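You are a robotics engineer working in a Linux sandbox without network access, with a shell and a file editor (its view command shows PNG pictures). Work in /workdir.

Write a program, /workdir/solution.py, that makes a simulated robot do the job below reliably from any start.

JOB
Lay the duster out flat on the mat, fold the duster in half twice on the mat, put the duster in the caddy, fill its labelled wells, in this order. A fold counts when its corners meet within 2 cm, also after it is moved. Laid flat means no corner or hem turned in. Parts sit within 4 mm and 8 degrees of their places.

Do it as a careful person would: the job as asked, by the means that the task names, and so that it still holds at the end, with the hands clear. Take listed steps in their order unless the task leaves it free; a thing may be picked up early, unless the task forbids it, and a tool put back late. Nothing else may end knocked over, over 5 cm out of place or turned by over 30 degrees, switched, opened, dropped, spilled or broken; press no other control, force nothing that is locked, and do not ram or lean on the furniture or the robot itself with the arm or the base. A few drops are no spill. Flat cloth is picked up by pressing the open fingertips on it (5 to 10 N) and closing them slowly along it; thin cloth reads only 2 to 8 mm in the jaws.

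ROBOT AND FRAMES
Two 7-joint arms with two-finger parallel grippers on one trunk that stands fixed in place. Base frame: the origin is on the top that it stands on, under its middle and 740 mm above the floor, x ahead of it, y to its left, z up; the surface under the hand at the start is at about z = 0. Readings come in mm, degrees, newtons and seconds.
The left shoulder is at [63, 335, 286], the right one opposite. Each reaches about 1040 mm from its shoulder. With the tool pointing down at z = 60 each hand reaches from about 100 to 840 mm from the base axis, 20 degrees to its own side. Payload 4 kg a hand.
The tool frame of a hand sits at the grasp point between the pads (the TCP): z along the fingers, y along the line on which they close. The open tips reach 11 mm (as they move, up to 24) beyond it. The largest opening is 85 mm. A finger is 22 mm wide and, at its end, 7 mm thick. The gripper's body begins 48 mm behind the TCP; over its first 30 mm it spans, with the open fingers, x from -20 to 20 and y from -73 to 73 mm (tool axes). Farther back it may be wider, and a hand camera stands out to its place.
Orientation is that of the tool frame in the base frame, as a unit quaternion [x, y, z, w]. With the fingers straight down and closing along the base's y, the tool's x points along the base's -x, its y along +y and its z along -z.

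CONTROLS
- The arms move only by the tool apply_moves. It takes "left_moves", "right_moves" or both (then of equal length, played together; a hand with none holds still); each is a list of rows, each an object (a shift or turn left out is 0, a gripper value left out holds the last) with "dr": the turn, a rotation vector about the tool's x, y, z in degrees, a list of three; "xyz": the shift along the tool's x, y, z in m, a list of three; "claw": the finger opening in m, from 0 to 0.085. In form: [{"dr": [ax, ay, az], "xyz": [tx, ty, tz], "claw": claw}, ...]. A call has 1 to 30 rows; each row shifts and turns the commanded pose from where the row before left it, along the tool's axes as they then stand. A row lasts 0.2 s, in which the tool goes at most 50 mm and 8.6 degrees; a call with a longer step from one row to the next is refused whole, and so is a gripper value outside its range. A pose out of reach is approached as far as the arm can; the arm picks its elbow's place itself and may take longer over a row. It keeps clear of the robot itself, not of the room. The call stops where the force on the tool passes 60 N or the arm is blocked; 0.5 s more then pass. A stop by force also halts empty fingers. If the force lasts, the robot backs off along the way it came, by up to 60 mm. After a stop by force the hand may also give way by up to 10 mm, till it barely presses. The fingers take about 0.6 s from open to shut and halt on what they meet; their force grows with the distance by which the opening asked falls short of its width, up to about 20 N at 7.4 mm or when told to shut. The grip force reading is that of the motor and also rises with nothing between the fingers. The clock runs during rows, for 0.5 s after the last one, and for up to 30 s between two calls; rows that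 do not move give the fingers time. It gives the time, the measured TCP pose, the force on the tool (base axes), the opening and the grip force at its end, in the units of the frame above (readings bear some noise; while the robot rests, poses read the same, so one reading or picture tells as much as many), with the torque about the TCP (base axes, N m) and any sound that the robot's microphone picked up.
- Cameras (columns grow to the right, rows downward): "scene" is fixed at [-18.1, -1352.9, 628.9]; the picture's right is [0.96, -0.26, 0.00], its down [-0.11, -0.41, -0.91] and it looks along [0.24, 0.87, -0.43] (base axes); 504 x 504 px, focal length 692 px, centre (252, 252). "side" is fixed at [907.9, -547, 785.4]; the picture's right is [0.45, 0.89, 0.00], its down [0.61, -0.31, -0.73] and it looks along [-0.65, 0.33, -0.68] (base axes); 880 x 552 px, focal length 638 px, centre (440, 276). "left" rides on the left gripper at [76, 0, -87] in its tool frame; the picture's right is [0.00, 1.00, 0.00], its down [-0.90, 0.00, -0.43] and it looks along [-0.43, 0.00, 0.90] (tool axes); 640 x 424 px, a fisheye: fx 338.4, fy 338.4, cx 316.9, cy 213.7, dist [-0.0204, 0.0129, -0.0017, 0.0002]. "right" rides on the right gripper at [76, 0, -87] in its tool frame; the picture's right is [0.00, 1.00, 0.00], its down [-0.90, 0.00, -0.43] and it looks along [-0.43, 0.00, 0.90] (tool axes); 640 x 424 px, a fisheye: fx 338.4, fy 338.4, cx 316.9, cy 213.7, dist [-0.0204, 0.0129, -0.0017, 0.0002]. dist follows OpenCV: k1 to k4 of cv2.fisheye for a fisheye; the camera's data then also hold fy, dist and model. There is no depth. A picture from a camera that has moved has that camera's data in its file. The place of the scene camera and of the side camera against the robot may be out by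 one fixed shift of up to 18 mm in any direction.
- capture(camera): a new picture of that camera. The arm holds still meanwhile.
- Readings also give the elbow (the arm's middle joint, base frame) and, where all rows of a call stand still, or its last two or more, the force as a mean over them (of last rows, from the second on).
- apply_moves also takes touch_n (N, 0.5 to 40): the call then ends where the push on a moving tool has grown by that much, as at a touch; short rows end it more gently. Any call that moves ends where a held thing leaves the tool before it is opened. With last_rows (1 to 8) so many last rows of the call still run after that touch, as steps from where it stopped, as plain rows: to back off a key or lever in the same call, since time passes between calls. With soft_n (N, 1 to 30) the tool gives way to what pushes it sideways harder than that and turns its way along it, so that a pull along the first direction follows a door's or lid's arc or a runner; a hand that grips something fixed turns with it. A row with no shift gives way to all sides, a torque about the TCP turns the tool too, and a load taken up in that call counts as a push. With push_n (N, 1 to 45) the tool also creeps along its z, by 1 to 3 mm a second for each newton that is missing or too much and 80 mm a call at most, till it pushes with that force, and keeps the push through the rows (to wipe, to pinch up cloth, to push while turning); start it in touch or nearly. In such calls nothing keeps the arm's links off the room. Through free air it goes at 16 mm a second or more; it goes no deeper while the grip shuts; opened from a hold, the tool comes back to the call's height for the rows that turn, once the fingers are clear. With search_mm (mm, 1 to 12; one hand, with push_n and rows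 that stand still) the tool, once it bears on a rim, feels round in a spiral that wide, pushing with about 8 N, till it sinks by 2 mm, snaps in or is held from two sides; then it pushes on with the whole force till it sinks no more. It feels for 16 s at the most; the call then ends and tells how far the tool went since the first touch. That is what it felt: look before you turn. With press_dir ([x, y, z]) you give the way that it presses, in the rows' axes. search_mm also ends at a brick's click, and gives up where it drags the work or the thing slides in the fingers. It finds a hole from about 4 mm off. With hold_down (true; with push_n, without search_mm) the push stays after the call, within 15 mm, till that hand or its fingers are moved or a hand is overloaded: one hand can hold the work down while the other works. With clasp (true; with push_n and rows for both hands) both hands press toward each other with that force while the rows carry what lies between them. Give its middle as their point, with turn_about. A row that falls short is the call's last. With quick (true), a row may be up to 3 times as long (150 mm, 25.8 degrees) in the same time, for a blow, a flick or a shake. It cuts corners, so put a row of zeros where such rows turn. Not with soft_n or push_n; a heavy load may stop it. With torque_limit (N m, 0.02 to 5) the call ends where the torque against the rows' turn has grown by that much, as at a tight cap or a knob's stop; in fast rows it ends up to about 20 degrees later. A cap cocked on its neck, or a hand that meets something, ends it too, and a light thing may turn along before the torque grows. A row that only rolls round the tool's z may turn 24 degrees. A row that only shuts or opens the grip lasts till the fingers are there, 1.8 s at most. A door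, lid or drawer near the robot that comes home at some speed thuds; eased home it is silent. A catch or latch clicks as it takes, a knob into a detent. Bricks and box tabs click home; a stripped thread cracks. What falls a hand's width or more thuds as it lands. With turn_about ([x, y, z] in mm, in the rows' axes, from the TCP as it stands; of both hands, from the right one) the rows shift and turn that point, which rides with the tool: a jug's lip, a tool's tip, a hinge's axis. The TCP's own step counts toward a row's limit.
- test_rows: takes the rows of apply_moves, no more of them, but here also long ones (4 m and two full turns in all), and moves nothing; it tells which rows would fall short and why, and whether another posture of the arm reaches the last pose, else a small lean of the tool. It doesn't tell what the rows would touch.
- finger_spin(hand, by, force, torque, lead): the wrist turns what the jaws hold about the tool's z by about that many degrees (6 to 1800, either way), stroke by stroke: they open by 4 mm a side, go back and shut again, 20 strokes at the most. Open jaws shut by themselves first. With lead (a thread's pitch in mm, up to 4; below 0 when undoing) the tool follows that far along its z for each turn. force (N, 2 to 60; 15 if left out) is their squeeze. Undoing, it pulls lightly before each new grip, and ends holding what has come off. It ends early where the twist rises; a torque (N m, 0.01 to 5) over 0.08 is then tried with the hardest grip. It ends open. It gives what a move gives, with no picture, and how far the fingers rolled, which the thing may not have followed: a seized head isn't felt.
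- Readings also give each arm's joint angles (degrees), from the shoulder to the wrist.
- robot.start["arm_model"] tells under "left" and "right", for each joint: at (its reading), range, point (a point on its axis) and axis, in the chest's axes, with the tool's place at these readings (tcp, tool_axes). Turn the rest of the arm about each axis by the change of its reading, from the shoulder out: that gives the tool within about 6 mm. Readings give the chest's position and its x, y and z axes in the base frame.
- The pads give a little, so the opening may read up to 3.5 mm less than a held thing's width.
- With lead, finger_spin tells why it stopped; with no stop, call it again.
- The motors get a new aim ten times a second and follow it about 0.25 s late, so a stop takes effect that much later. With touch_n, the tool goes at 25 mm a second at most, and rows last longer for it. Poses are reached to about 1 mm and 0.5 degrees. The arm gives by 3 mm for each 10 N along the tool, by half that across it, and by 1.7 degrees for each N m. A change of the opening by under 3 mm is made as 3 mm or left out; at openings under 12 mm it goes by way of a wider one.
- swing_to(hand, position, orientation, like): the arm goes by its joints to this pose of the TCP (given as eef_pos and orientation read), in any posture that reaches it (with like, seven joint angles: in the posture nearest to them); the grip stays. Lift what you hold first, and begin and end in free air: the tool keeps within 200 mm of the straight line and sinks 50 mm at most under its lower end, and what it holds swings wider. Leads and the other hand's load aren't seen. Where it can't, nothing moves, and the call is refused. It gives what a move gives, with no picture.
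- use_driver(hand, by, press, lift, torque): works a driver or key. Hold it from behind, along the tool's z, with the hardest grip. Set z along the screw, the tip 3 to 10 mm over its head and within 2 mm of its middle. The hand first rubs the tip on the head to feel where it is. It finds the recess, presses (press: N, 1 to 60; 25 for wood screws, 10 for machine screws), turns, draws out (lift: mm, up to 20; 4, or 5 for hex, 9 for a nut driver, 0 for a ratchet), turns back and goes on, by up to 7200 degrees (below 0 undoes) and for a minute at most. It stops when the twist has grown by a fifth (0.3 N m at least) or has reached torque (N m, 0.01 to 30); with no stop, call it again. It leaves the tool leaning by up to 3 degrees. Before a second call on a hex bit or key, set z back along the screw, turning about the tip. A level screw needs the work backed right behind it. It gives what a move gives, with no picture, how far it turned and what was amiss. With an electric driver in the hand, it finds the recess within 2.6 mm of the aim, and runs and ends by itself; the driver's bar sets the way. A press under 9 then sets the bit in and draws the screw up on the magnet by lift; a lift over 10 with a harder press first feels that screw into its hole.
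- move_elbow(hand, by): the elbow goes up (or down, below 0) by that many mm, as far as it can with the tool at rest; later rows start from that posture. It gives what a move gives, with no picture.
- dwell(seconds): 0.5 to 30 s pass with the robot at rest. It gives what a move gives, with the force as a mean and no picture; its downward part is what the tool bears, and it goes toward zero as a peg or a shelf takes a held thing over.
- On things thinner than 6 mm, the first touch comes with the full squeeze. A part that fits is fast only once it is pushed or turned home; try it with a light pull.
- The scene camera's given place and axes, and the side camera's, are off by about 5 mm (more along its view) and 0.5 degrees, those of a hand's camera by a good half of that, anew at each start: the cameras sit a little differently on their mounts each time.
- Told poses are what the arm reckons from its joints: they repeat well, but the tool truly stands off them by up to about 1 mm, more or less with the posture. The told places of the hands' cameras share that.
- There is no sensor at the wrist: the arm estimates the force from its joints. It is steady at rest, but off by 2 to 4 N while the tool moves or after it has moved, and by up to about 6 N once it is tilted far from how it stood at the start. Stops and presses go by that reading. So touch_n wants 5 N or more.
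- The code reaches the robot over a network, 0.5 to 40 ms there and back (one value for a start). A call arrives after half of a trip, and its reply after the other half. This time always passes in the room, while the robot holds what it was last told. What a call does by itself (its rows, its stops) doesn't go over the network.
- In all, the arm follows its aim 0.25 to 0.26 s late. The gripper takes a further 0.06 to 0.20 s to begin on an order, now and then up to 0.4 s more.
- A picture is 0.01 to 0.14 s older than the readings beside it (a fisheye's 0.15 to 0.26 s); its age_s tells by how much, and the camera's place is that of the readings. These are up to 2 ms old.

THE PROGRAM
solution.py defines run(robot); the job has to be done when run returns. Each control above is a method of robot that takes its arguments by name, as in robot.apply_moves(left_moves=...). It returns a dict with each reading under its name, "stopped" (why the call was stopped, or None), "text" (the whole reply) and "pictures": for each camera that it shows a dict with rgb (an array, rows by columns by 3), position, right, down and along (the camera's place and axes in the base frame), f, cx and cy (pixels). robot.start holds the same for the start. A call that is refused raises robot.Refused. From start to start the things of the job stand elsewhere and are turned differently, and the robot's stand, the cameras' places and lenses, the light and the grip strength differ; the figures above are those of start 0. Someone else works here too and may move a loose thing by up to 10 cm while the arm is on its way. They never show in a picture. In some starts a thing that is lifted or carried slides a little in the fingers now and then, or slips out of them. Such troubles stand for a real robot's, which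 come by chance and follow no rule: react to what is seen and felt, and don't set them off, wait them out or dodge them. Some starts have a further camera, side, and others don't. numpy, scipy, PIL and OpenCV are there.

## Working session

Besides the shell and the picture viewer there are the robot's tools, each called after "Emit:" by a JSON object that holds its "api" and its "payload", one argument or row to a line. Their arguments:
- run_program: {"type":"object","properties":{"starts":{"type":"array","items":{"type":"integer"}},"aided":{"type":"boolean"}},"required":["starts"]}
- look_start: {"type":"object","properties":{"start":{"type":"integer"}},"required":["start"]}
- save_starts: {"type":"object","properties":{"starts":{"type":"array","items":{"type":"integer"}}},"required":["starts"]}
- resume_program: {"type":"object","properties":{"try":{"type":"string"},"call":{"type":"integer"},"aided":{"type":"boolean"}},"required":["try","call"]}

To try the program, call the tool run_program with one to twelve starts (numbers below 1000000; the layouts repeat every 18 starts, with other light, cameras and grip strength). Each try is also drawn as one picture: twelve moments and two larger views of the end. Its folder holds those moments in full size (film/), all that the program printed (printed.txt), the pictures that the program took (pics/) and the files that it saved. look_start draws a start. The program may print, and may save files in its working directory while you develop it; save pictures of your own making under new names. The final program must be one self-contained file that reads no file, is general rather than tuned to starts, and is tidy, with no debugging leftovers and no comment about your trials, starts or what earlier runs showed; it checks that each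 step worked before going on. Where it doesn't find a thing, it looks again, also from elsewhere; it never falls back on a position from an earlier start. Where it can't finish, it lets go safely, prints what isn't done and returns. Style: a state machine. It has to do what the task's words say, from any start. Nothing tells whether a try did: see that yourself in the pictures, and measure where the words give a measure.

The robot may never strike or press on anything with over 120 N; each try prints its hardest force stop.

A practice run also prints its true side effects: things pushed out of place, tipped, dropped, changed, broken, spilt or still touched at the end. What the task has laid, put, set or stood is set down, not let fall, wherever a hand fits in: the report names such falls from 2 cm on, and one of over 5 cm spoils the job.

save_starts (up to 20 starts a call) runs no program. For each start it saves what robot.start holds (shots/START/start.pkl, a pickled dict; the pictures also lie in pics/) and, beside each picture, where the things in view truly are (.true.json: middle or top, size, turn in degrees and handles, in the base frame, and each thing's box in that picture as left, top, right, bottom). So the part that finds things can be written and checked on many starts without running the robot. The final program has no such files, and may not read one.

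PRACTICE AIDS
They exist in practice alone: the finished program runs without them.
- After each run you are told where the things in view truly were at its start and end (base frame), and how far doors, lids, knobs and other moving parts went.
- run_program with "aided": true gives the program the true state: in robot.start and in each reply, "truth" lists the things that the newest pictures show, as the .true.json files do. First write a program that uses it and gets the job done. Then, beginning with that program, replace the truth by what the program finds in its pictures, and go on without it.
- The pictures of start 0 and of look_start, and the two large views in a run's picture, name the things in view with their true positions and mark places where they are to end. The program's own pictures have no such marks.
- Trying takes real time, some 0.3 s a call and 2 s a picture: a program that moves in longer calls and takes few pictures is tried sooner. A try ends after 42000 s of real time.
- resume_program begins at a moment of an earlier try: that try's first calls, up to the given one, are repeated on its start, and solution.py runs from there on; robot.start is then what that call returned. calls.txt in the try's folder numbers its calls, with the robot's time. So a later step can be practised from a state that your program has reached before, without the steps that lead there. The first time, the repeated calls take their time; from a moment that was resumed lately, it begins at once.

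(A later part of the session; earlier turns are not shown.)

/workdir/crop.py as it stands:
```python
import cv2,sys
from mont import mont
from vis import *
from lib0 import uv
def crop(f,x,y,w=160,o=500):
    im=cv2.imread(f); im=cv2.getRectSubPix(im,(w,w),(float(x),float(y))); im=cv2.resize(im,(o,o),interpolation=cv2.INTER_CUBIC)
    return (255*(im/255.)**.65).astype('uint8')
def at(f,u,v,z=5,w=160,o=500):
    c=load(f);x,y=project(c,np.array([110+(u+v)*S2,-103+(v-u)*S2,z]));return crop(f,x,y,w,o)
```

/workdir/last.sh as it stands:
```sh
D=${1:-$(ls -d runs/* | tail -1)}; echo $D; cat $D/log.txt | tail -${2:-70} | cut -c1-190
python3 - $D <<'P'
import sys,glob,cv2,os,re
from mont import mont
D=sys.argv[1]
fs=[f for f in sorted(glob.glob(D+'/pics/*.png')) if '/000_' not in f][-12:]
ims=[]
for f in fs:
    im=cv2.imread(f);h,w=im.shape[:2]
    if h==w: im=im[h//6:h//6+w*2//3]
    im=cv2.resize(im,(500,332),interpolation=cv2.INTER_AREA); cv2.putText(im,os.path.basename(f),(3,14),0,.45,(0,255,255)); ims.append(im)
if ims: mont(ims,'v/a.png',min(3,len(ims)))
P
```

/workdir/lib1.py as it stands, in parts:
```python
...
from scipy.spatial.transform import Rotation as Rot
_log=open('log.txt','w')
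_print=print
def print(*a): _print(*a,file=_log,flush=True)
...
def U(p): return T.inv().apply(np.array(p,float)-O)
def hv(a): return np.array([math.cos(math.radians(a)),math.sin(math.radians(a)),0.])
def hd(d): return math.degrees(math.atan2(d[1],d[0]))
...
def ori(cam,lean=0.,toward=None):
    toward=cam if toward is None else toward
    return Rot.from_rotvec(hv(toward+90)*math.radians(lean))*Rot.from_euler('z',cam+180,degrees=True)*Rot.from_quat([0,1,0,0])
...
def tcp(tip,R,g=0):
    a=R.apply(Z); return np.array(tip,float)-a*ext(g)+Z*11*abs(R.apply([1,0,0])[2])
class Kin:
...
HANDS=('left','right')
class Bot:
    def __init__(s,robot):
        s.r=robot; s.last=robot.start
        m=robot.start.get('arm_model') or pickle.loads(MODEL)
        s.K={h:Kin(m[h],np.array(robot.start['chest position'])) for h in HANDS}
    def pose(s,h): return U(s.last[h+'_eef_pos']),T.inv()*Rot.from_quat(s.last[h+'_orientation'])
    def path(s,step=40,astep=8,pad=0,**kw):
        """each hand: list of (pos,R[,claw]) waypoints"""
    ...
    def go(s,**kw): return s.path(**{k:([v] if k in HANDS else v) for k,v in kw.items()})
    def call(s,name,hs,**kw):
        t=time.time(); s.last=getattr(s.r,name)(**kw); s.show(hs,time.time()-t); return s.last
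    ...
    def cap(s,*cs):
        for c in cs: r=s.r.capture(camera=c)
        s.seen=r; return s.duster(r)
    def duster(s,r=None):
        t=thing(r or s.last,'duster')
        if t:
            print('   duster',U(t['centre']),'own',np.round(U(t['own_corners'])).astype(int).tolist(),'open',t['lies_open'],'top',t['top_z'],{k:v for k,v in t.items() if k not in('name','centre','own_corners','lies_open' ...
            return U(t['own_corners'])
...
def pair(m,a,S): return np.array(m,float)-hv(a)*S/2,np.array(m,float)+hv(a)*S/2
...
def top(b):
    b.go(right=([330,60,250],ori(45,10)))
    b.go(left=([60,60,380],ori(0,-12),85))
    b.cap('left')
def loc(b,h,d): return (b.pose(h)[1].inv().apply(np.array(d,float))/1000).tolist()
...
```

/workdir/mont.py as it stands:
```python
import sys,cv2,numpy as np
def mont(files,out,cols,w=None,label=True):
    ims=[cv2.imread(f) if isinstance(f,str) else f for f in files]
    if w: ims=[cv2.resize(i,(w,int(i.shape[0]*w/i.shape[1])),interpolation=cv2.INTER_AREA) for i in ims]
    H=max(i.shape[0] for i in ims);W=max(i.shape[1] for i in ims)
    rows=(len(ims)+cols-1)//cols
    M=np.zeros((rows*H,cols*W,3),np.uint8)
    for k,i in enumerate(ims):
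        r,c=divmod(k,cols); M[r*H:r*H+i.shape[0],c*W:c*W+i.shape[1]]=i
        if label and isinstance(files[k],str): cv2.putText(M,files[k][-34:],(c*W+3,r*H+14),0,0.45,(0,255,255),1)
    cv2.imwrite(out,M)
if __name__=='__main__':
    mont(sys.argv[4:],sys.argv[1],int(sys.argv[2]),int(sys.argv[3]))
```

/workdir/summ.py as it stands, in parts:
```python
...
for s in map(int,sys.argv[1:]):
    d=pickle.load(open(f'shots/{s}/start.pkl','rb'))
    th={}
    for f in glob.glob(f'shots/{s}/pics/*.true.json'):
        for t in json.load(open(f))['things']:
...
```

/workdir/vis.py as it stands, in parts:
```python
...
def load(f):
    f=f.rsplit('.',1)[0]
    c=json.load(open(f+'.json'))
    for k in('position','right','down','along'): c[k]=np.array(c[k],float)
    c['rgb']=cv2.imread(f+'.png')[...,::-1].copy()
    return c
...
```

View /workdir/v/a.png

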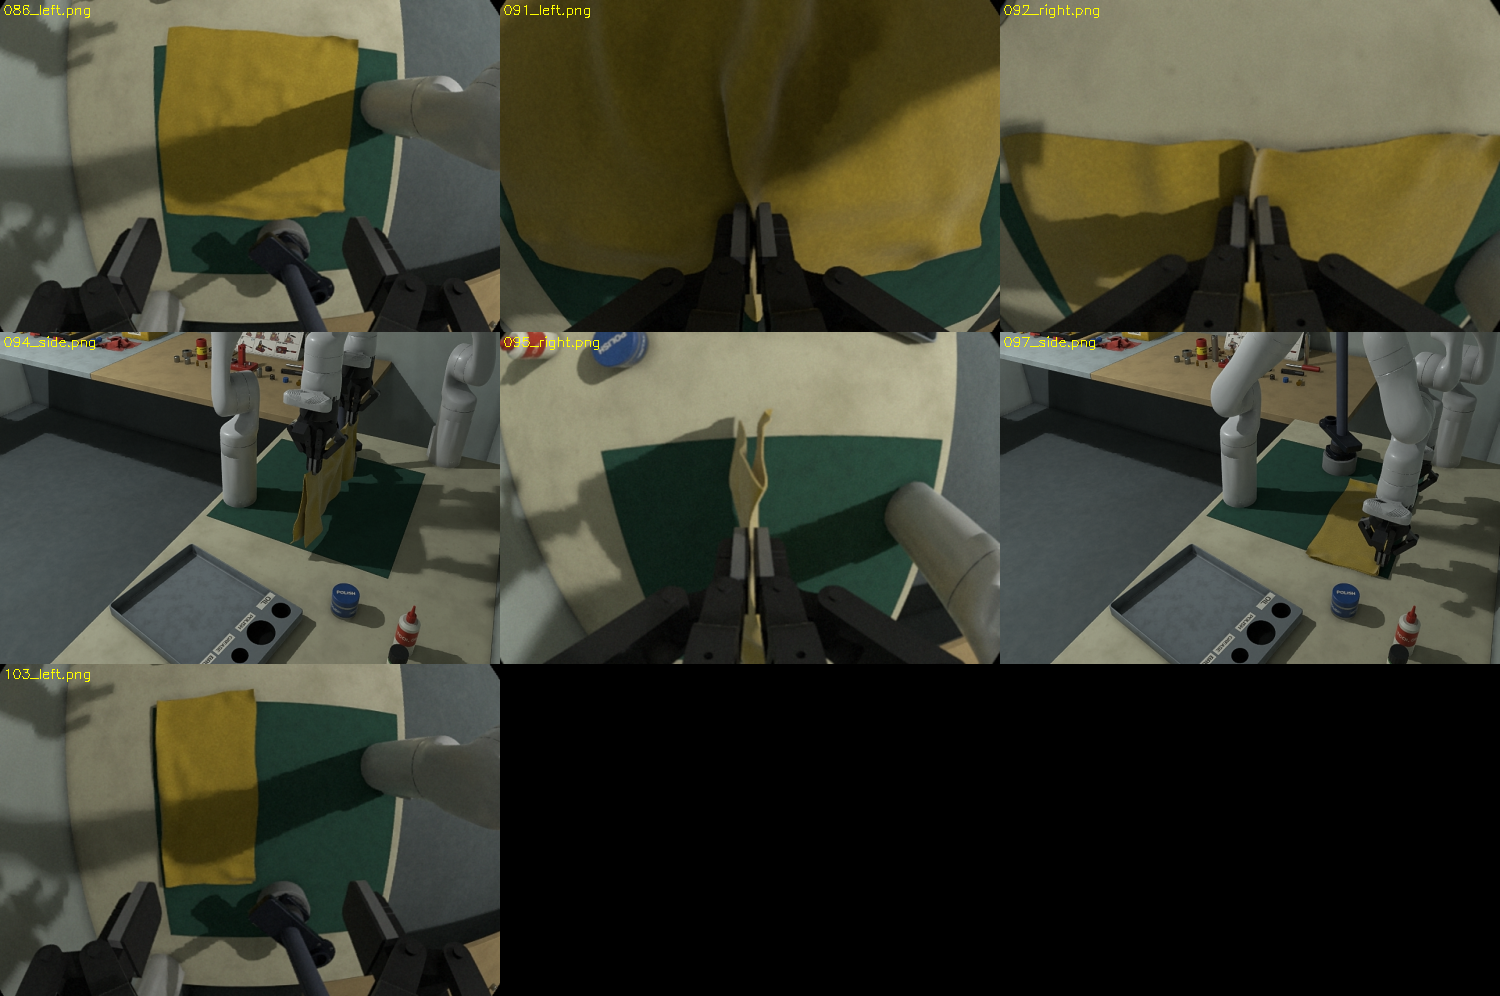

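```bash
cd /workdir && cat summ.py | head -30; cat > k2.py <<'E'
import json,glob,pickle,numpy as np
src=open('lib1.py').read().replace("_log=open('log.txt','w')","import sys;_log=sys.stdout")
exec(src)
for s in range(18):
    st=pickle.load(open(f'shots/{s}/start.pkl','rb'))
    K={h:Kin(st['arm_model'][h],np.array(st['chest position'])) for h in HANDS}
    tr=[]
    for f in glob.glob(f'shots/{s}/pics/*.true.json'):
        j=json.load(open(f)); tr+= j if isinstance(j,list) else j.get('things',[])
    t=[t for t in tr if t['name']=='caddy' and 'top' in t]
    if not t: print(s,[x for x in tr if 'caddy' in x['name']][:2]); continue
    t=t[0];m=U(t['top']);a=(t['yaw']+90)%90-45
    b=K['left'].pt[0];n=hv(a);e=hv(a+90)
    print(s,m,round(a),b,K['right'].pt[0],[round(np.linalg.norm((m+n*x+e*y-b)[:2])) for x,y in[(0,0),(-70,-90),(-70,90),(90,70),(-90,70)]],round(hd(m-b)))
E
python3 k2.py; python3 -c "
import pickle,numpy as np
st=pickle.load(open('/workdir/shots/0/start.pkl','rb'));print(st['arm_model']['left']);print([k for k in st])"; cat shots/0/pics/000_side.true.json | head -80
```

```text
import json,glob,pickle,sys
import numpy as np
for s in map(int,sys.argv[1:]):
    d=pickle.load(open(f'shots/{s}/start.pkl','rb'))
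    th={}
    for f in glob.glob(f'shots/{s}/pics/*.true.json'):
        for t in json.load(open(f))['things']:
            th[t['name']+('_top' if 'top' in t else '')]=t
    print('==',s,list(d['pictures']),'L',d['left_eef_pos'],d['left_orientation'],'R',d['right_eef_pos'],d['right_orientation'],'chest',d['chest position'], 'bases',d['arm_model']['left']['point'][0],d['arm_model']['right']['point'][0])
    for c in ('scene','side'):
        if c in d['pictures']: p=d['pictures'][c]; print('  ',c,p['position'],p['along'],p['f'],p['rgb'].shape)
    oth=[]
    for n,t in th.items():
        if 'socket' in n or 'adaptor' in n: oth.append(n); continue
        print('  ',n,{k:v for k,v in t.items() if k not in('name','box','corners','foot_top_z')})
    print('  ',oth)
0 [475.9 -57.3   4. ] 3 [-341.5  270.6  157.6] [ 125.2 -196.1  157.6] [881, 862, 781, 938, 770] -22
1 [463.9 -82.    4. ] -3 [-341.5  270.8  157.6] [ 125.2 -195.9  157.6] [879, 853, 784, 944, 771] -24
2 [ 485.1 -120.2    4. ] -1 [-341.6  270.9  157.5] [ 125.1 -195.8  157.5] [915, 895, 815, 973, 804] -25
3 [534.6 -48.1   4. ] 22 [-341.5  270.9  157.4] [ 125.2 -195.8  157.4] [932, 947, 820, 959, 819] -20
4 [497.1 -99.7   4. ] -11 [-341.6  270.8  157.6] [ 125.1 -195.9  157.6] [917, 875, 832, 993, 815] -24
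5 [492.9   6.4   4. ] 2 [-341.6  270.9  157.7] [ 125.1 -195.8  157.7] [875, 847, 782, 942, 768] -18
6 [490.7 -89.1   4. ] 9 [-341.6  270.8  157.5] [ 125.1 -195.9  157.5] [907, 903, 800, 951, 793] -23
7 [505.6 -46.    4. ] -1 [-341.5  270.8  157.6] [ 125.2 -195.9  157.6] [904, 875, 811, 971, 797] -21
8 [474.5 -91.2   4. ] 5 [-341.6  270.8  157.5] [ 125.1 -195.9  157.5] [893, 882, 789, 944, 780] -24
9 [497.8 -77.8   4. ] 0 [-341.5  270.8  157.5] [ 125.2 -195.9  157.5] [909, 886, 812, 970, 799] -23
10 [480.8  32.5   4. ] -9 [-341.4  270.8  157.5] [ 125.3 -195.9  157.5] [856, 804, 780, 940, 760] -16
11 [496.4   0.    4. ] 7 [-341.5  270.8  157.5] [ 125.2 -195.9  157.5] [881, 862, 781, 938, 770] -18
12 [501.3   4.9   4. ] 4 [-341.6  270.8  157.4] [ 125.1 -195.9  157.4] [884, 859, 788, 947, 775] -18
13 [497.8 -33.9   4. ] -3 [-341.6  270.9  157.5] [ 125.1 -195.8  157.5] [893, 859, 803, 963, 788] -20
14 [518.3 -62.9   4. ] 5 [-341.6  270.9  157.6] [ 125.1 -195.8  157.6] [922, 906, 821, 978, 811] -21
15 [ 493.6 -104.7    4. ] -4 [-341.6  270.9  157.5] [ 125.1 -195.8  157.5] [916, 888, 821, 981, 808] -24
16 [499.2   8.5   4. ] 10 [-341.5  270.8  157.3] [ 125.2 -195.9  157.3] [881, 867, 779, 934, 769] -17
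17 [478.  -80.6   4. ] -19 [-341.6  270.6  157.5] [ 125.1 -196.1  157.5] [892, 834, 820, 979, 799] -23
{'at': [29.36, 41.5, -13.25, 49.91, 8.76, 89.37, 140.57], 'range': [[-175.0, 175.0], [-126.0, 126.0], [-175.0, 175.0], [2.0, 145.0], [-175.0, 175.0], [-117.0, 117.0], [-175.0, 175.0]], 'point': [[60.0, 330.0, -128.3], [62.6, 334.7, 0.0], [187.3, 271.9, 157.6], [304.8, 198.7, 316.1], [461.7, 61.3, 314.7], [543.4, -6.1, 313.6], [543.3, -6.2, 146.1]], 'axis': [[0.0, 0.0, -1.0], [0.4903, 0.8716, 0.0], [0.5776, -0.3249, 0.7489], [0.6269, 0.7642, -0.1519], [0.772, -0.6355, -0.0112], [0.6356, 0.7721, 0.0003], [0.0001, 0.0004, -1.0]], 'slides': [False, False, False, False, False, False, False], 'tcp': [543.3, -6.1, 4.1], 'tool_axes': [[-1.0, 0.0005, -0.0001], [0.0005, 1.0, 0.0004], [0.0001, 0.0004, -1.0]]}
['stopped', 'text', 'clock', 'left_eef_pos', 'left_orientation', 'left_wrist_force', 'left_torque', 'left_finger_gap', 'left_grip_force', 'left_joint angles', 'left_elbow', 'right_eef_pos', 'right_orientation', 'right_wrist_force', 'right_torque', 'right_finger_gap', 'right_grip_force', 'right_joint angles', 'right_elbow', 'chest position', 'chest axes', 'pictures', 'arm_model']
{"time_s": 0.0, "things": [{"name": "duster", "centre": [408.0, -481.0, 17.0], "corners": [[384.0, -338.0, 5.0], [263.0, -501.0, 12.0], [415.0, -634.0, 5.0], [528.0, -479.0, 5.0]], "top_z": 55.0, "own_corners": [[263.0, -501.0, 12.0], [415.0, -634.0, 5.0], [525.0, -516.0, 5.0], [384.0, -338.0, 5.0]], "lies_open": 0.34, "box": [216, 385, 414, 544]}, {"name": "mat", "top": [110.0, -103.0, 2.0], "size": [464.0, 464.0], "yaw": 45.0}, {"name": "caddy", "top": [406.0, -480.0, 4.0], "size": [224.0, 224.0], "yaw": 48.0}, {"name": "caddy", "centre": [432.0, -451.0, 13.0], "size": [232.0, 310.0, 26.0], "yaw": -42.0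, "tilt": 0, "foot_top_z": [0.0, 26.0], "box": [205, 370, 483, 552]}, {"name": "tool oil dropper", "centre": [211.0, -404.0, 54.0], "size": [35.0, 35.0, 108.0], "yaw": 60.0, "tilt": 0, "foot_top_z": [0.0, 108.0], "box": [314, 298, 342, 355]}, {"name": "polish tin", "centre": [324.0, -250.0, 24.0], "size": [52.0, 52.0, 46.0], "yaw": -98.0, "tilt": 3, "foot_top_z": [-1.0, 49.0], "box": [430, 329, 465, 374]}, {"name": "grease stick", "centre": [433.0, -179.0, 40.0], "size": [30.0, 30.0, 80.0], "yaw": -55.0, "tilt": 0, "foot_top_z": [0.0, 80.0], "box": [514, 353, 539, 403]}, {"name": "round brush", "centre": [311.0, -349.0, 53.0], "size": [26.0, 26.0, 106.0], "yaw": -49.0, "tilt": 0, "foot_top_z": [0.0, 106.0], "box": [374, 326, 396, 385]}, {"name": "deep twenty-four socket", "centre": [585.0, -682.0, 33.0], "size": [34.0, 34.0, 66.0], "yaw": -57.0, "tilt": 0, "foot_top_z": [0.0, 66.0]}, {"name": "spark plug socket", "centre": [641.0, -623.0, 32.0], "size": [23.0, 23.0, 64.0], "yaw": -66.0, "tilt": 0, "foot_top_z": [0.0, 64.0]}, {"name": "short thirty-two socket", "centre": [524.0, -744.0, 19.0], "size": [44.0, 44.0, 38.0], "yaw": 151.0, "tilt": 0, "foot_top_z": [0.0, 38.0]}, {"name": "tall socket extension", "centre": [639.0, -740.0, 63.0], "size": [23.0, 23.0, 125.0], "yaw": -75.0, "tilt": 0, "foot_top_z": [0.0, 125.0]}, {"name": "deep eighteen socket", "centre": [576.0, -797.0, 33.0], "size": [26.0, 26.0, 66.0], "yaw": 165.0, "tilt": 0, "foot_top_z": [0.0, 66.0]}, {"name": "drive adaptor", "centre": [705.0, -565.0, 20.0], "size": [23.0, 23.0, 40.0], "yaw": -58.0, "tilt": 0, "foot_top_z": [0.0, 40.0]}, {"name": "deep twenty-seven socket", "centre": [699.0, -679.0, 33.0], "size": [38.0, 38.0, 66.0], "yaw": -60.0, "tilt": 0, "foot_top_z": [0.0, 66.0]}, {"name": "short twenty-four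 socket", "centre": [756.0, -619.0, 19.0], "size": [34.0, 34.0, 38.0], "yaw": 175.0, "tilt": 0, "foot_top_z": [0.0, 38.0]}]}
```

```bash
cd /workdir && cat > e20.py <<'E'
def run(robot):
    b=Bot(robot)
    c=b.duster(robot.start)
    b.go(left=([77,290,170],ori(90),56))
    b.go(right=([77,40,170],ori(90),56))
    def test(name):
        r=robot.test_rows(left_moves=[{'xyz':loc(b,'left',[0,-4,0])}]*25,right_moves=[{'xyz':loc(b,'right',[0,4,0])}]*25)
        print(name,r['text'][:900])
    test('vertical')
    for ll,lr in((10,10),(20,0),(0,20),(15,15)):
        b.go(left=([77,290,170],ori(90,-ll)),right=([77,40,170],ori(90,lr)))
        test((ll,lr))
E
cat lib1.py e20.py > solution.py
```

```text
(no output)
```

Emit:
{"api": "resume_program", "payload": {
  "try": "021_start4",
  "call": 77,
  "aided": true
}}

```text
start 4: the program ran to its end; ended at 165 s after 11 calls; force stops 0; side effects: none; picture: runs/023_start4/film.png
truly, at the start (base frame, mm): duster middle [393.0, -526.0, 17.0], its own corners [[247.0, -512.0, 12.0], [364.0, -676.0, 5.0], [498.0, -587.0, 5.0], [402.0, -381.0, 5.0]], 34% lying open; mat top [110.0, -103.0, 2.0], turned 45.0 degrees; caddy top [391.0, -525.0, 4.0], turned 34.0 degrees; caddy middle [423.0, -503.0, 13.0], turned -56.0 degrees; tool oil dropper middle [174.0, -436.0, 54.0], turned -32.0 degrees; polish tin middle [396.0, -254.0, 23.0], turned 71.0 degrees; grease stick middle [266.0, -404.0, 40.0], turned 110.0 degrees; round brush middle [287.0, -322.0, 53.0], turned -50.0 degrees; deep twenty-four socket middle [585.0, -682.0, 33.0], turned -57.0 degrees; spark plug socket middle [641.0, -623.0, 32.0], turned -66.0 degrees; short thirty-two socket middle [524.0, -744.0, 19.0], turned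 151.0 degrees; tall socket extension middle [639.0, -740.0, 63.0], turned -75.0 degrees; deep eighteen socket middle [576.0, -797.0, 33.0], turned 165.0 degrees; drive adaptor middle [705.0, -565.0, 20.0], turned -58.0 degrees; deep twenty-seven socket middle [699.0, -679.0, 33.0], turned -60.0 degrees; short twenty-four socket middle [756.0, -619.0, 19.0], turned 175.0 degrees
truly, at the end (base frame, mm): duster middle [256.0, -59.0, 5.0], its own corners [[326.0, -249.0, 13.0], [327.0, -241.0, 1.0], [75.0, 8.0, 3.0], [76.0, -1.0, 7.0]], 51% lying open; mat top [110.0, -103.0, 2.0], turned 45.0 degrees; caddy top [391.0, -525.0, 4.0], turned 34.0 degrees; caddy middle [423.0, -503.0, 13.0], turned -56.0 degrees; tool oil dropper middle [601.0, -171.0, 54.0], turned 146.0 degrees; polish tin middle [488.0, -234.0, 23.0], turned 67.0 degrees; grease stick middle [652.0, -227.0, 40.0], turned -96.0 degrees; round brush middle [708.0, -276.0, 53.0], turned 85.0 degrees
```

```bash
cd /workdir && cat $(ls -d runs/* | tail -1)/log.txt
```

```text
   duster [ 72.1 134.4   5. ] own [[256, 49, 13], [251, 56, 1], [-103, 54, 3], [-96, 48, 7]] open 0.51 top 18.0 {}
t=157.5 rt=2 l [ 77.6 290.4 169.8] F=[0.3, 0.3, 0.3] gap=56.3 g=0.0 J=[ 51  24  12 104  -6  53 -82] elb=[-170  258  670] 
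t=159.6 rt=1 r [ 77.2  39.6 167.9] F=[0.1, -0.2, -0.9] gap=56.3 g=0.2 J=[ 12   7 -48 132   8  44 -20] elb=[ 156 -163  704] 
vertical every row is in reach
t=160.6 rt=0 l [ 77.7 290.3 170.9] F=[0.5, 0.0, -0.2] gap=56.3 g=0.0 J=[ 61  24  16 105   4  52 -94] elb=[-173  229  669] 
t=160.6 rt=0 r [ 77.2  40.3 170.3] F=[0.3, -0.4, -1.0] gap=56.3 g=0.1 J=[ 15  15 -46 124  10  55 -23] elb=[ 184 -107  693] 
(10, 10) every row is in reach
t=161.5 rt=0 l [ 76.4 290.1 170. ] F=[-1.2, 0.0, 0.5] gap=56.3 g=0.0 J=[  71   27   20  104   14   54 -106] elb=[-165  192  660] 
t=161.5 rt=0 r [ 77.1  39.7 169.9] F=[0.1, -0.9, -1.0] gap=56.3 g=0.0 J=[ 11   6 -48 132   7  44 -19] elb=[ 155 -164  704] 
(20, 0) every row is in reach
t=162.6 rt=1 l [ 76.2 289.2 170. ] F=[0.1, 0.3, 0.1] gap=56.3 g=0.2 J=[ 51  24  12 104  -5  53 -82] elb=[-172  258  671] 
t=162.6 rt=1 r [ 77.1  40.4 170.7] F=[-0.2, -1.0, 0.1] gap=56.3 g=0.1 J=[ 19  24 -44 117  11  65 -25] elb=[205 -51 673] 
(0, 20) every row is in reach
t=165.2 rt=1 l [ 77.1 289.5 170.2] F=[-0.2, 1.5, -0.4] gap=56.3 g=0.0 J=[  15   30  -40  103   23   56 -110] elb=[-169  380  654] stopped in row 1 (left hand): the arm was blocked (upper arm on something outside); the commanded pose is now the measured one
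t=165.2 rt=1 r [ 76.9  40.2 170.7] F=[0.0, -1.3, 0.0] gap=56.3 g=0.0 J=[ 19  24 -44 118  11  65 -25] elb=[204 -52 673] stopped in row 1 (left hand): the arm was blocked (upper arm on something outside); the commanded pose is now the measured one
(15, 15) every row is in reach
```

```bash
cd /workdir && cat > e20.py <<'E'
def run(robot):
    b=Bot(robot)
    c=b.duster(robot.start)
    b.go(left=([77,200,170],ori(90),56),right=([100,-20,170],ori(90),56))
    b.go(right=([77,0,170],ori(90),56))
    def test(name):
        r=robot.test_rows(right_moves=[{'xyz':loc(b,'right',[0,5,0])}]*30)
        print(name,r['text'][:1200])
    test('vertical')
    for ll,lr in((5,5),(10,10),(20,0),(0,20),(15,15)):
        b.go(left=([77,200,170],ori(90,ll)),right=([77,0,170],ori(90,-lr)))
        test((ll,lr))
E
cat lib1.py e20.py > solution.py
```

```text
(no output)
```

Emit:
{"api": "resume_program", "payload": {
  "try": "021_start4",
  "call": 77,
  "aided": true
}}

```text
start 4: the program ran to its end; ended at 163 s after 13 calls; force stops 0; side effects: none; picture: runs/024_start4/film.png
truly, at the start (base frame, mm): duster middle [393.0, -526.0, 17.0], its own corners [[247.0, -512.0, 12.0], [364.0, -676.0, 5.0], [498.0, -587.0, 5.0], [402.0, -381.0, 5.0]], 34% lying open; mat top [110.0, -103.0, 2.0], turned 45.0 degrees; caddy top [391.0, -525.0, 4.0], turned 34.0 degrees; caddy middle [423.0, -503.0, 13.0], turned -56.0 degrees; tool oil dropper middle [174.0, -436.0, 54.0], turned -32.0 degrees; polish tin middle [396.0, -254.0, 23.0], turned 71.0 degrees; grease stick middle [266.0, -404.0, 40.0], turned 110.0 degrees; round brush middle [287.0, -322.0, 53.0], turned -50.0 degrees; deep twenty-four socket middle [585.0, -682.0, 33.0], turned -57.0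 degrees; spark plug socket middle [641.0, -623.0, 32.0], turned -66.0 degrees; short thirty-two socket middle [524.0, -744.0, 19.0], turned 151.0 degrees; tall socket extension middle [639.0, -740.0, 63.0], turned -75.0 degrees; deep eighteen socket middle [576.0, -797.0, 33.0], turned 165.0 degrees; drive adaptor middle [705.0, -565.0, 20.0], turned -58.0 degrees; deep twenty-seven socket middle [699.0, -679.0, 33.0], turned -60.0 degrees; short twenty-four socket middle [756.0, -619.0, 19.0], turned 175.0 degrees
truly, at the end (base frame, mm): duster middle [256.0, -59.0, 5.0], its own corners [[326.0, -249.0, 13.0], [327.0, -241.0, 1.0], [75.0, 8.0, 3.0], [76.0, -1.0, 7.0]], 51% lying open; mat top [110.0, -103.0, 2.0], turned 45.0 degrees; caddy top [391.0, -525.0, 4.0], turned 34.0 degrees; caddy middle [423.0, -503.0, 13.0], turned -56.0 degrees; tool oil dropper middle [601.0, -171.0, 54.0], turned 146.0 degrees; polish tin middle [488.0, -234.0, 23.0], turned 67.0 degrees; grease stick middle [652.0, -227.0, 40.0], turned -96.0 degrees; round brush middle [708.0, -276.0, 53.0], turned 85.0 degrees
```

```bash
cd /workdir && cat $(ls -d runs/* | tail -1)/log.txt
```

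```text
   duster [ 72.1 134.4   5. ] own [[256, 49, 13], [251, 56, 1], [-103, 54, 3], [-96, 48, 7]] open 0.51 top 18.0 {}
t=157.4 rt=2 l [ 77.  201.3 170.2] F=[0.5, 0.1, 0.4] gap=56.3 g=0.0 J=[ 61  24   9 103  -5  53 -95] elb=[-174  228  669] 
t=157.4 rt=2 r [100.6 -20.4 168.3] F=[1.1, -0.8, 0.1] gap=56.3 g=0.1 J=[  0  -7 -46 141  -7  44   4] elb=[  91 -241  703] 
t=158.2 rt=0 r [ 76.2   0.5 170.5] F=[1.1, -0.6, 0.2] gap=56.3 g=0.1 J=[  3  -2 -54 137  -2  44 -10] elb=[ 120 -214  706] 
vertical right hand would fall short: row 21, 22, 23, 24, 25, 26, 27, 28, 29, 30 (row 21: the arm would meet the other arm; short by 5.0 mm and 0.0 degrees; no clear posture reaches the last pose from here; it does with the tool turned by [15.0, 0.0, 0.0] degrees about the base axes)
t=158.9 rt=0 l [ 76.7 199.3 169.1] F=[0.4, 1.7, 1.6] gap=56.3 g=0.1 J=[ 56  24   7 104 -10  52 -89] elb=[-171  243  669] 
t=158.9 rt=0 r [ 77.6   0.4 169.2] F=[0.5, -0.5, 0.5] gap=56.3 g=0.0 J=[ -2  -9 -53 141 -10  40   1] elb=[  82 -248  701] 
(5, 5) every row is in reach
t=159.6 rt=0 l [ 77.  200.3 170.7] F=[1.9, 1.4, -0.7] gap=56.3 g=0.1 J=[ 51  24   5 104 -15  52 -82] elb=[-170  259  670] 
t=159.6 rt=0 r [ 76.2  -0.6 170.1] F=[-0.4, -0.5, -0.7] gap=56.3 g=0.2 J=[  2 -14 -47 144 -16  36   8] elb=[  57 -281  692] 
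(10, 10) every row is in reach
t=160.6 rt=0 l [ 77.3 199.8 169.4] F=[1.6, 0.3, -2.0] gap=56.3 g=0.0 J=[ 41  26   1 105 -25  54 -69] elb=[-161  289  665] 
t=160.6 rt=0 r [ 77.6   0.3 170. ] F=[0.8, -0.4, -0.8] gap=56.3 g=0.1 J=[ -5  -2 -59 137  -2  44  -8] elb=[ 118 -213  706] 
(20, 0) every row is in reach
t=162.4 rt=1 l [ 77.6 200.7 170.9] F=[0.5, 0.3, -0.3] gap=56.3 g=0.0 J=[ 61  24   9 103  -5  53 -95] elb=[-173  228  669] 
t=162.4 rt=1 r [ 77.1   1.1 171. ] F=[0.9, 0.1, -0.6] gap=56.3 g=0.1 J=[-23 -28 -55 145 -36  46  38] elb=[ -57 -280  656] 
(0, 20) every row is in reach
t=163.3 rt=1 l [ 76.9 199.4 169.2] F=[0.5, 1.3, -0.7] gap=56.3 g=0.1 J=[ 46  25   3 105 -20  53 -76] elb=[-166  273  668] 
t=163.3 rt=1 r [ 76.3   1.6 172.7] F=[0.7, -0.6, -0.4] gap=56.3 g=0.1 J=[-23 -29 -54 145 -37  47  40] elb=[ -66 -281  650] 
(15, 15) every row is in reach
```

```bash
cd /workdir && cat > e21.py <<'E'
def run(robot):
    b=Bot(robot)
    c=b.duster(robot.start)
    m=np.array([77,141,0]);S=128;op=56
    RL=ori(90,10);RR=ori(90)
    def W(*ws,op=0):
        o={'left':[],'right':[]}
        for u,v,z in ws:
            l,r=pair([u,v,z],-90,S);o['left'].append((tcp(l,RL,op),RL));o['right'].append((tcp(r,RR,op),RR))
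        return o
    b.go(left=([77,230,150],RL,op),right=([130,50,150],RR,op))
    b.path(**W((77,141,60),(77,141,9),op=op))
    rows=[{}]*3+[{'claw':g/1000} for g in list(range(op-5,11,-5))+[0]]+[{}]*4
    b.call('apply_moves',HANDS,left_moves=rows,right_moves=rows,push_n=7);b.duster()
    b.cap('left','right')
    b.path(**W((77,141,100),(77,141,195)),step=20)
    b.cap('side','right','left')
    b.path(**W((25,141,190),(75,141,135),(150,141,65),(205,141,14)),step=20)
    b.cap('side')
    b.go(left=(None,None,45),right=(None,None,45),pad=1);b.duster()
    b.go(left=(b.pose('left')[0]+[0,14,80],None,60),right=(b.pose('right')[0]+[0,0,80],None,60))
    top(b)
E
cat lib1.py e21.py > solution.py
```

```text
(no output)
```

Emit:
{"api": "resume_program", "payload": {
  "try": "021_start4",
  "call": 77,
  "aided": true
}}

```text
start 4: the program ran to its end; ended at 182 s after 16 calls; force stops 0; side effects: none; picture: runs/025_start4/film.png
truly, at the start (base frame, mm): duster middle [393.0, -526.0, 17.0], its own corners [[247.0, -512.0, 12.0], [364.0, -676.0, 5.0], [498.0, -587.0, 5.0], [402.0, -381.0, 5.0]], 34% lying open; mat top [110.0, -103.0, 2.0], turned 45.0 degrees; caddy top [391.0, -525.0, 4.0], turned 34.0 degrees; caddy middle [423.0, -503.0, 13.0], turned -56.0 degrees; tool oil dropper middle [174.0, -436.0, 54.0], turned -32.0 degrees; polish tin middle [396.0, -254.0, 23.0], turned 71.0 degrees; grease stick middle [266.0, -404.0, 40.0], turned 110.0 degrees; round brush middle [287.0, -322.0, 53.0], turned -50.0 degrees; deep twenty-four socket middle [585.0, -682.0, 33.0], turned -57.0 degrees; spark plug socket middle [641.0, -623.0, 32.0], turned -66.0 degrees; short thirty-two socket middle [524.0, -744.0, 19.0],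 turned 151.0 degrees; tall socket extension middle [639.0, -740.0, 63.0], turned -75.0 degrees; deep eighteen socket middle [576.0, -797.0, 33.0], turned 165.0 degrees; drive adaptor middle [705.0, -565.0, 20.0], turned -58.0 degrees; deep twenty-seven socket middle [699.0, -679.0, 33.0], turned -60.0 degrees; short twenty-four socket middle [756.0, -619.0, 19.0], turned 175.0 degrees
truly, at the end (base frame, mm): duster middle [306.0, -111.0, 8.0], its own corners [[190.0, -157.0, 3.0], [190.0, -90.0, 3.0], [188.0, -88.0, 5.0], [186.0, -111.0, 8.0]], 30% lying open; mat top [110.0, -103.0, 2.0], turned 45.0 degrees; caddy top [391.0, -525.0, 4.0], turned 34.0 degrees; caddy middle [423.0, -503.0, 13.0], turned -56.0 degrees; tool oil dropper middle [601.0, -171.0, 54.0], turned 146.0 degrees; polish tin middle [488.0, -234.0, 23.0], turned 67.0 degrees; grease stick middle [652.0, -227.0, 40.0], turned -96.0 degrees; round brush middle [708.0, -276.0, 53.0], turned 85.0 degrees
```

```bash
cd /workdir && sh last.sh
```

```text
runs/025_start4
   duster [ 72.1 134.4   5. ] own [[256, 49, 13], [251, 56, 1], [-103, 54, 3], [-96, 48, 7]] open 0.51 top 18.0 {}
t=157.3 rt=2 l [ 77.  230.3 149.4] F=[0.3, 0.2, -0.2] gap=56.3 g=0.0 J=[ 49  26   8 106 -18  50 -75] elb=[-158  262  664] 
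t=157.3 rt=2 r [129.9  50.6 148.3] F=[1.2, -1.0, -0.1] gap=56.3 g=0.1 J=[  6  10 -42 134  11  39 -12] elb=[ 175 -144  701] 
t=158.8 rt=2 l [ 77.7 208.8  31. ] F=[0.9, 1.4, 1.6] gap=56.3 g=0.1 J=[ 48  39   3 112 -24  31 -70] elb=[-74 262 611] 
t=158.8 rt=2 r [76.9 76.8 28.7] F=[-0.1, -0.7, 0.4] gap=56.3 g=0.1 J=[ 42  32 -16 138  39  14 -49] elb=[141  27 642] 
t=168.3 rt=51 l [ 79.1 207.5  29.1] F=[0.3, 1.4, 6.9] gap=6.4 g=6.4 J=[ 48  40   3 112 -24  30 -70] elb=[-74 263 610] 
t=168.3 rt=51 r [77.1 77.1 28.4] F=[-0.7, -2.5, 7.1] gap=6.7 g=7.5 J=[ 43  32 -16 138  39  13 -50] elb=[139  27 643] 
   duster [ 74.2 132.2   5. ] own [[231, 45, 15], [230, 52, 3], [-78, 49, 3], [-68, 42, 7]] open 0.44 top 27.0 {}
   duster [ 74.2 132.2   5. ] own [[231, 45, 15], [230, 52, 3], [-78, 49, 3], [-68, 42, 7]] open 0.44 top 27.0 {}
t=170.9 rt=13 l [ 76.2 208.9 217.2] F=[1.2, 1.9, -0.6] gap=5.3 g=1.8 J=[ 53  20   9 100 -15  61 -81] elb=[-197  256  680] 
t=170.9 rt=13 r [ 76.8  77.4 217.8] F=[-0.5, -2.4, -0.4] gap=5.3 g=3.1 J=[ 13   5 -44 121   4  55 -14] elb=[ 148 -173  705] 
   duster [ 75.7 132.2 125. ] own [[89, 17, 71], [78, 64, 28], [66, 63, 29], [62, 45, 51]] open 0.07 top 212.0 {}
t=175.0 rt=24 l [203.9 209.2  38.6] F=[-1.2, -0.4, 0.5] gap=5.3 g=3.1 J=[ 50  49   7  84 -20  49 -77] elb=[-23 250 559] 
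t=175.0 rt=24 r [206.1  75.5  37.1] F=[0.0, 0.2, 0.6] gap=5.3 g=3.9 J=[ 12  32 -22 135  38  19 -23] elb=[252 -14 644] 
   duster [142.8 132.9   9. ] own [[95, 18, 4], [48, 66, 3], [45, 66, 5], [59, 49, 9]] open 0.26 top 32.0 {}
t=176.3 rt=6 l [203.9 209.5  38.5] F=[-0.8, 0.1, 0.3] gap=45.1 g=0.0 J=[ 50  49   7  84 -20  49 -77] elb=[-23 250 559] 
t=176.3 rt=6 r [206.   75.4  37.1] F=[-0.3, -0.7, -0.9] gap=45.1 g=0.0 J=[ 12  32 -22 135  38  19 -23] elb=[251 -13 644] 
   duster [142.8 132.9   8. ] own [[95, 18, 3], [47, 66, 3], [45, 66, 5], [59, 48, 9]] open 0.28 top 39.0 {}
t=177.4 rt=3 l [203.8 224.3 119.6] F=[0.3, -1.0, 0.1] gap=60.5 g=0.1 J=[ 49  42   8  81 -18  59 -78] elb=[-57 257 596] 
t=177.4 rt=3 r [204.9  75.4 117.3] F=[0.4, -0.7, -0.4] gap=60.5 g=0.0 J=[ -3  21 -39 130  22  36  -8] elb=[ 237 -104  681] 
t=179.1 rt=1 r [330.4  60.5 250.7] F=[0.1, 1.0, -0.7] gap=60.5 g=0.1 J=[-20  16 -32 102   7  74 -14] elb=[ 232 -151  691] 
t=182.0 rt=2 l [ 59.6  59.8 380.3] F=[1.1, 1.7, 0.9] gap=85.1 g=0.1 J=[ 69  12 -10  81   9  77 -35] elb=[-262  240  698] 
   duster [144.2 132.9   8. ] own [[95, 18, 3], [47, 66, 3], [45, 66, 5], [59, 48, 8]] open 0.3 top 28.0 {}
```

View /workdir/v/a.png

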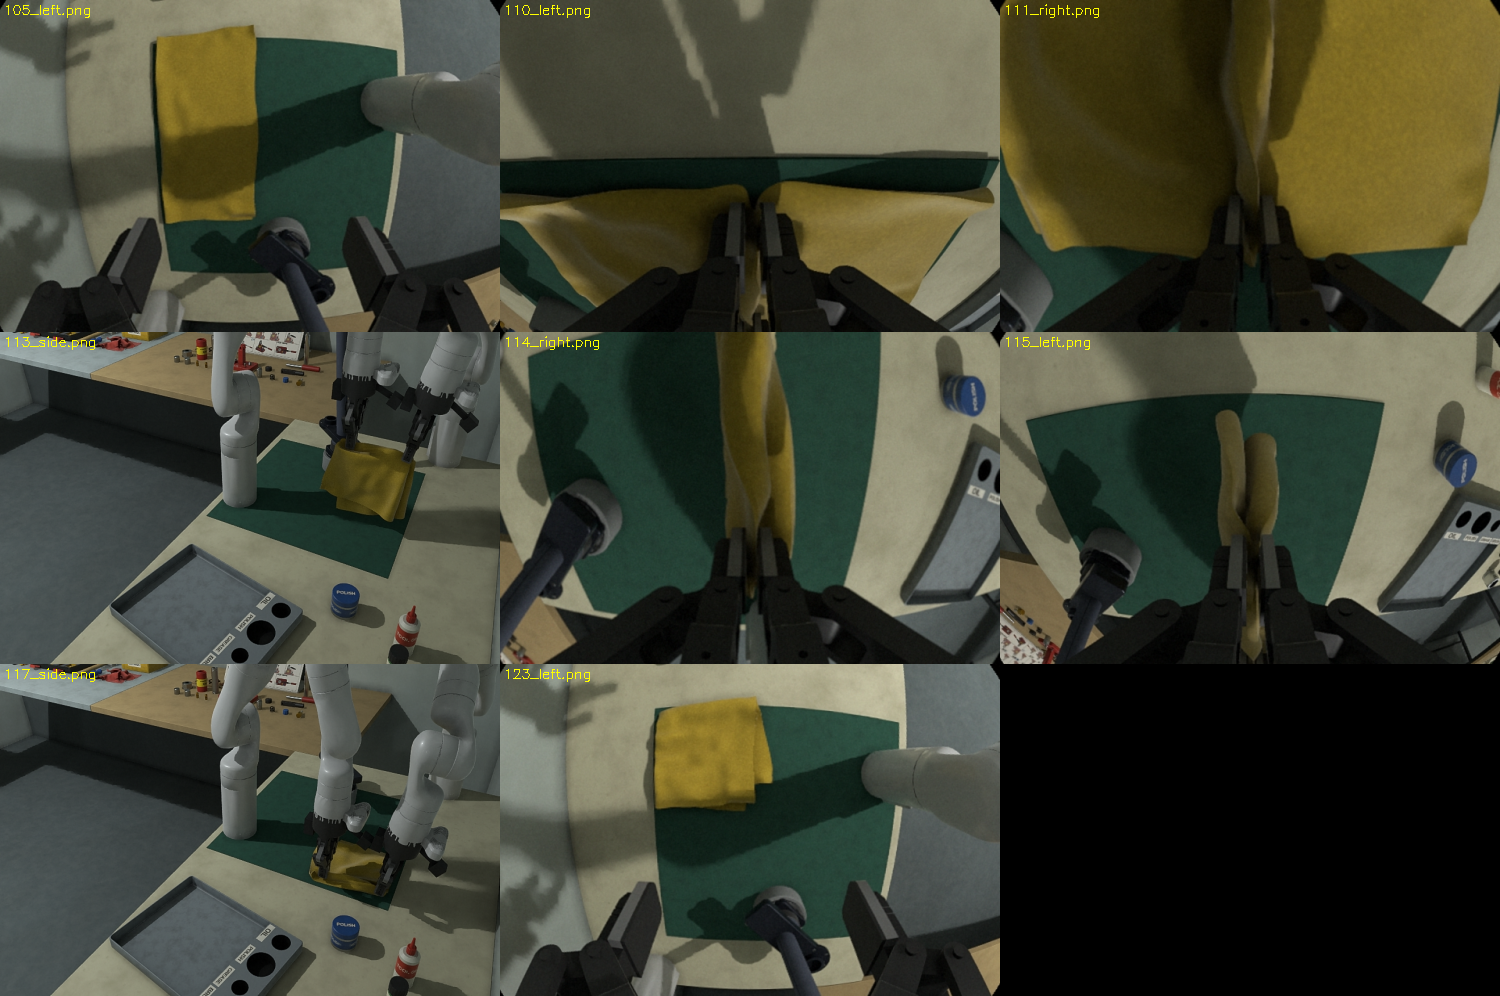

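```bash
cd /workdir && python3 - <<'E'
from crop import *
D='runs/025_start4/pics/'
import cv2
def g(f):
    im=cv2.imread(D+f); return (255*(cv2.resize(im,(750,497))/255.)**.65).astype('uint8')
a=[at(D+'113_side.png',77,141,120,220,500),at(D+'117_side.png',140,141,20,200,500),at(D+'123_left.png',140,130,5,220,500)]
import numpy as np
cv2.imwrite('v/a.png',np.vstack([np.hstack(a),np.hstack([g('111_right.png'),g('114_right.png')])]))
E
```

```text
(no output)
```

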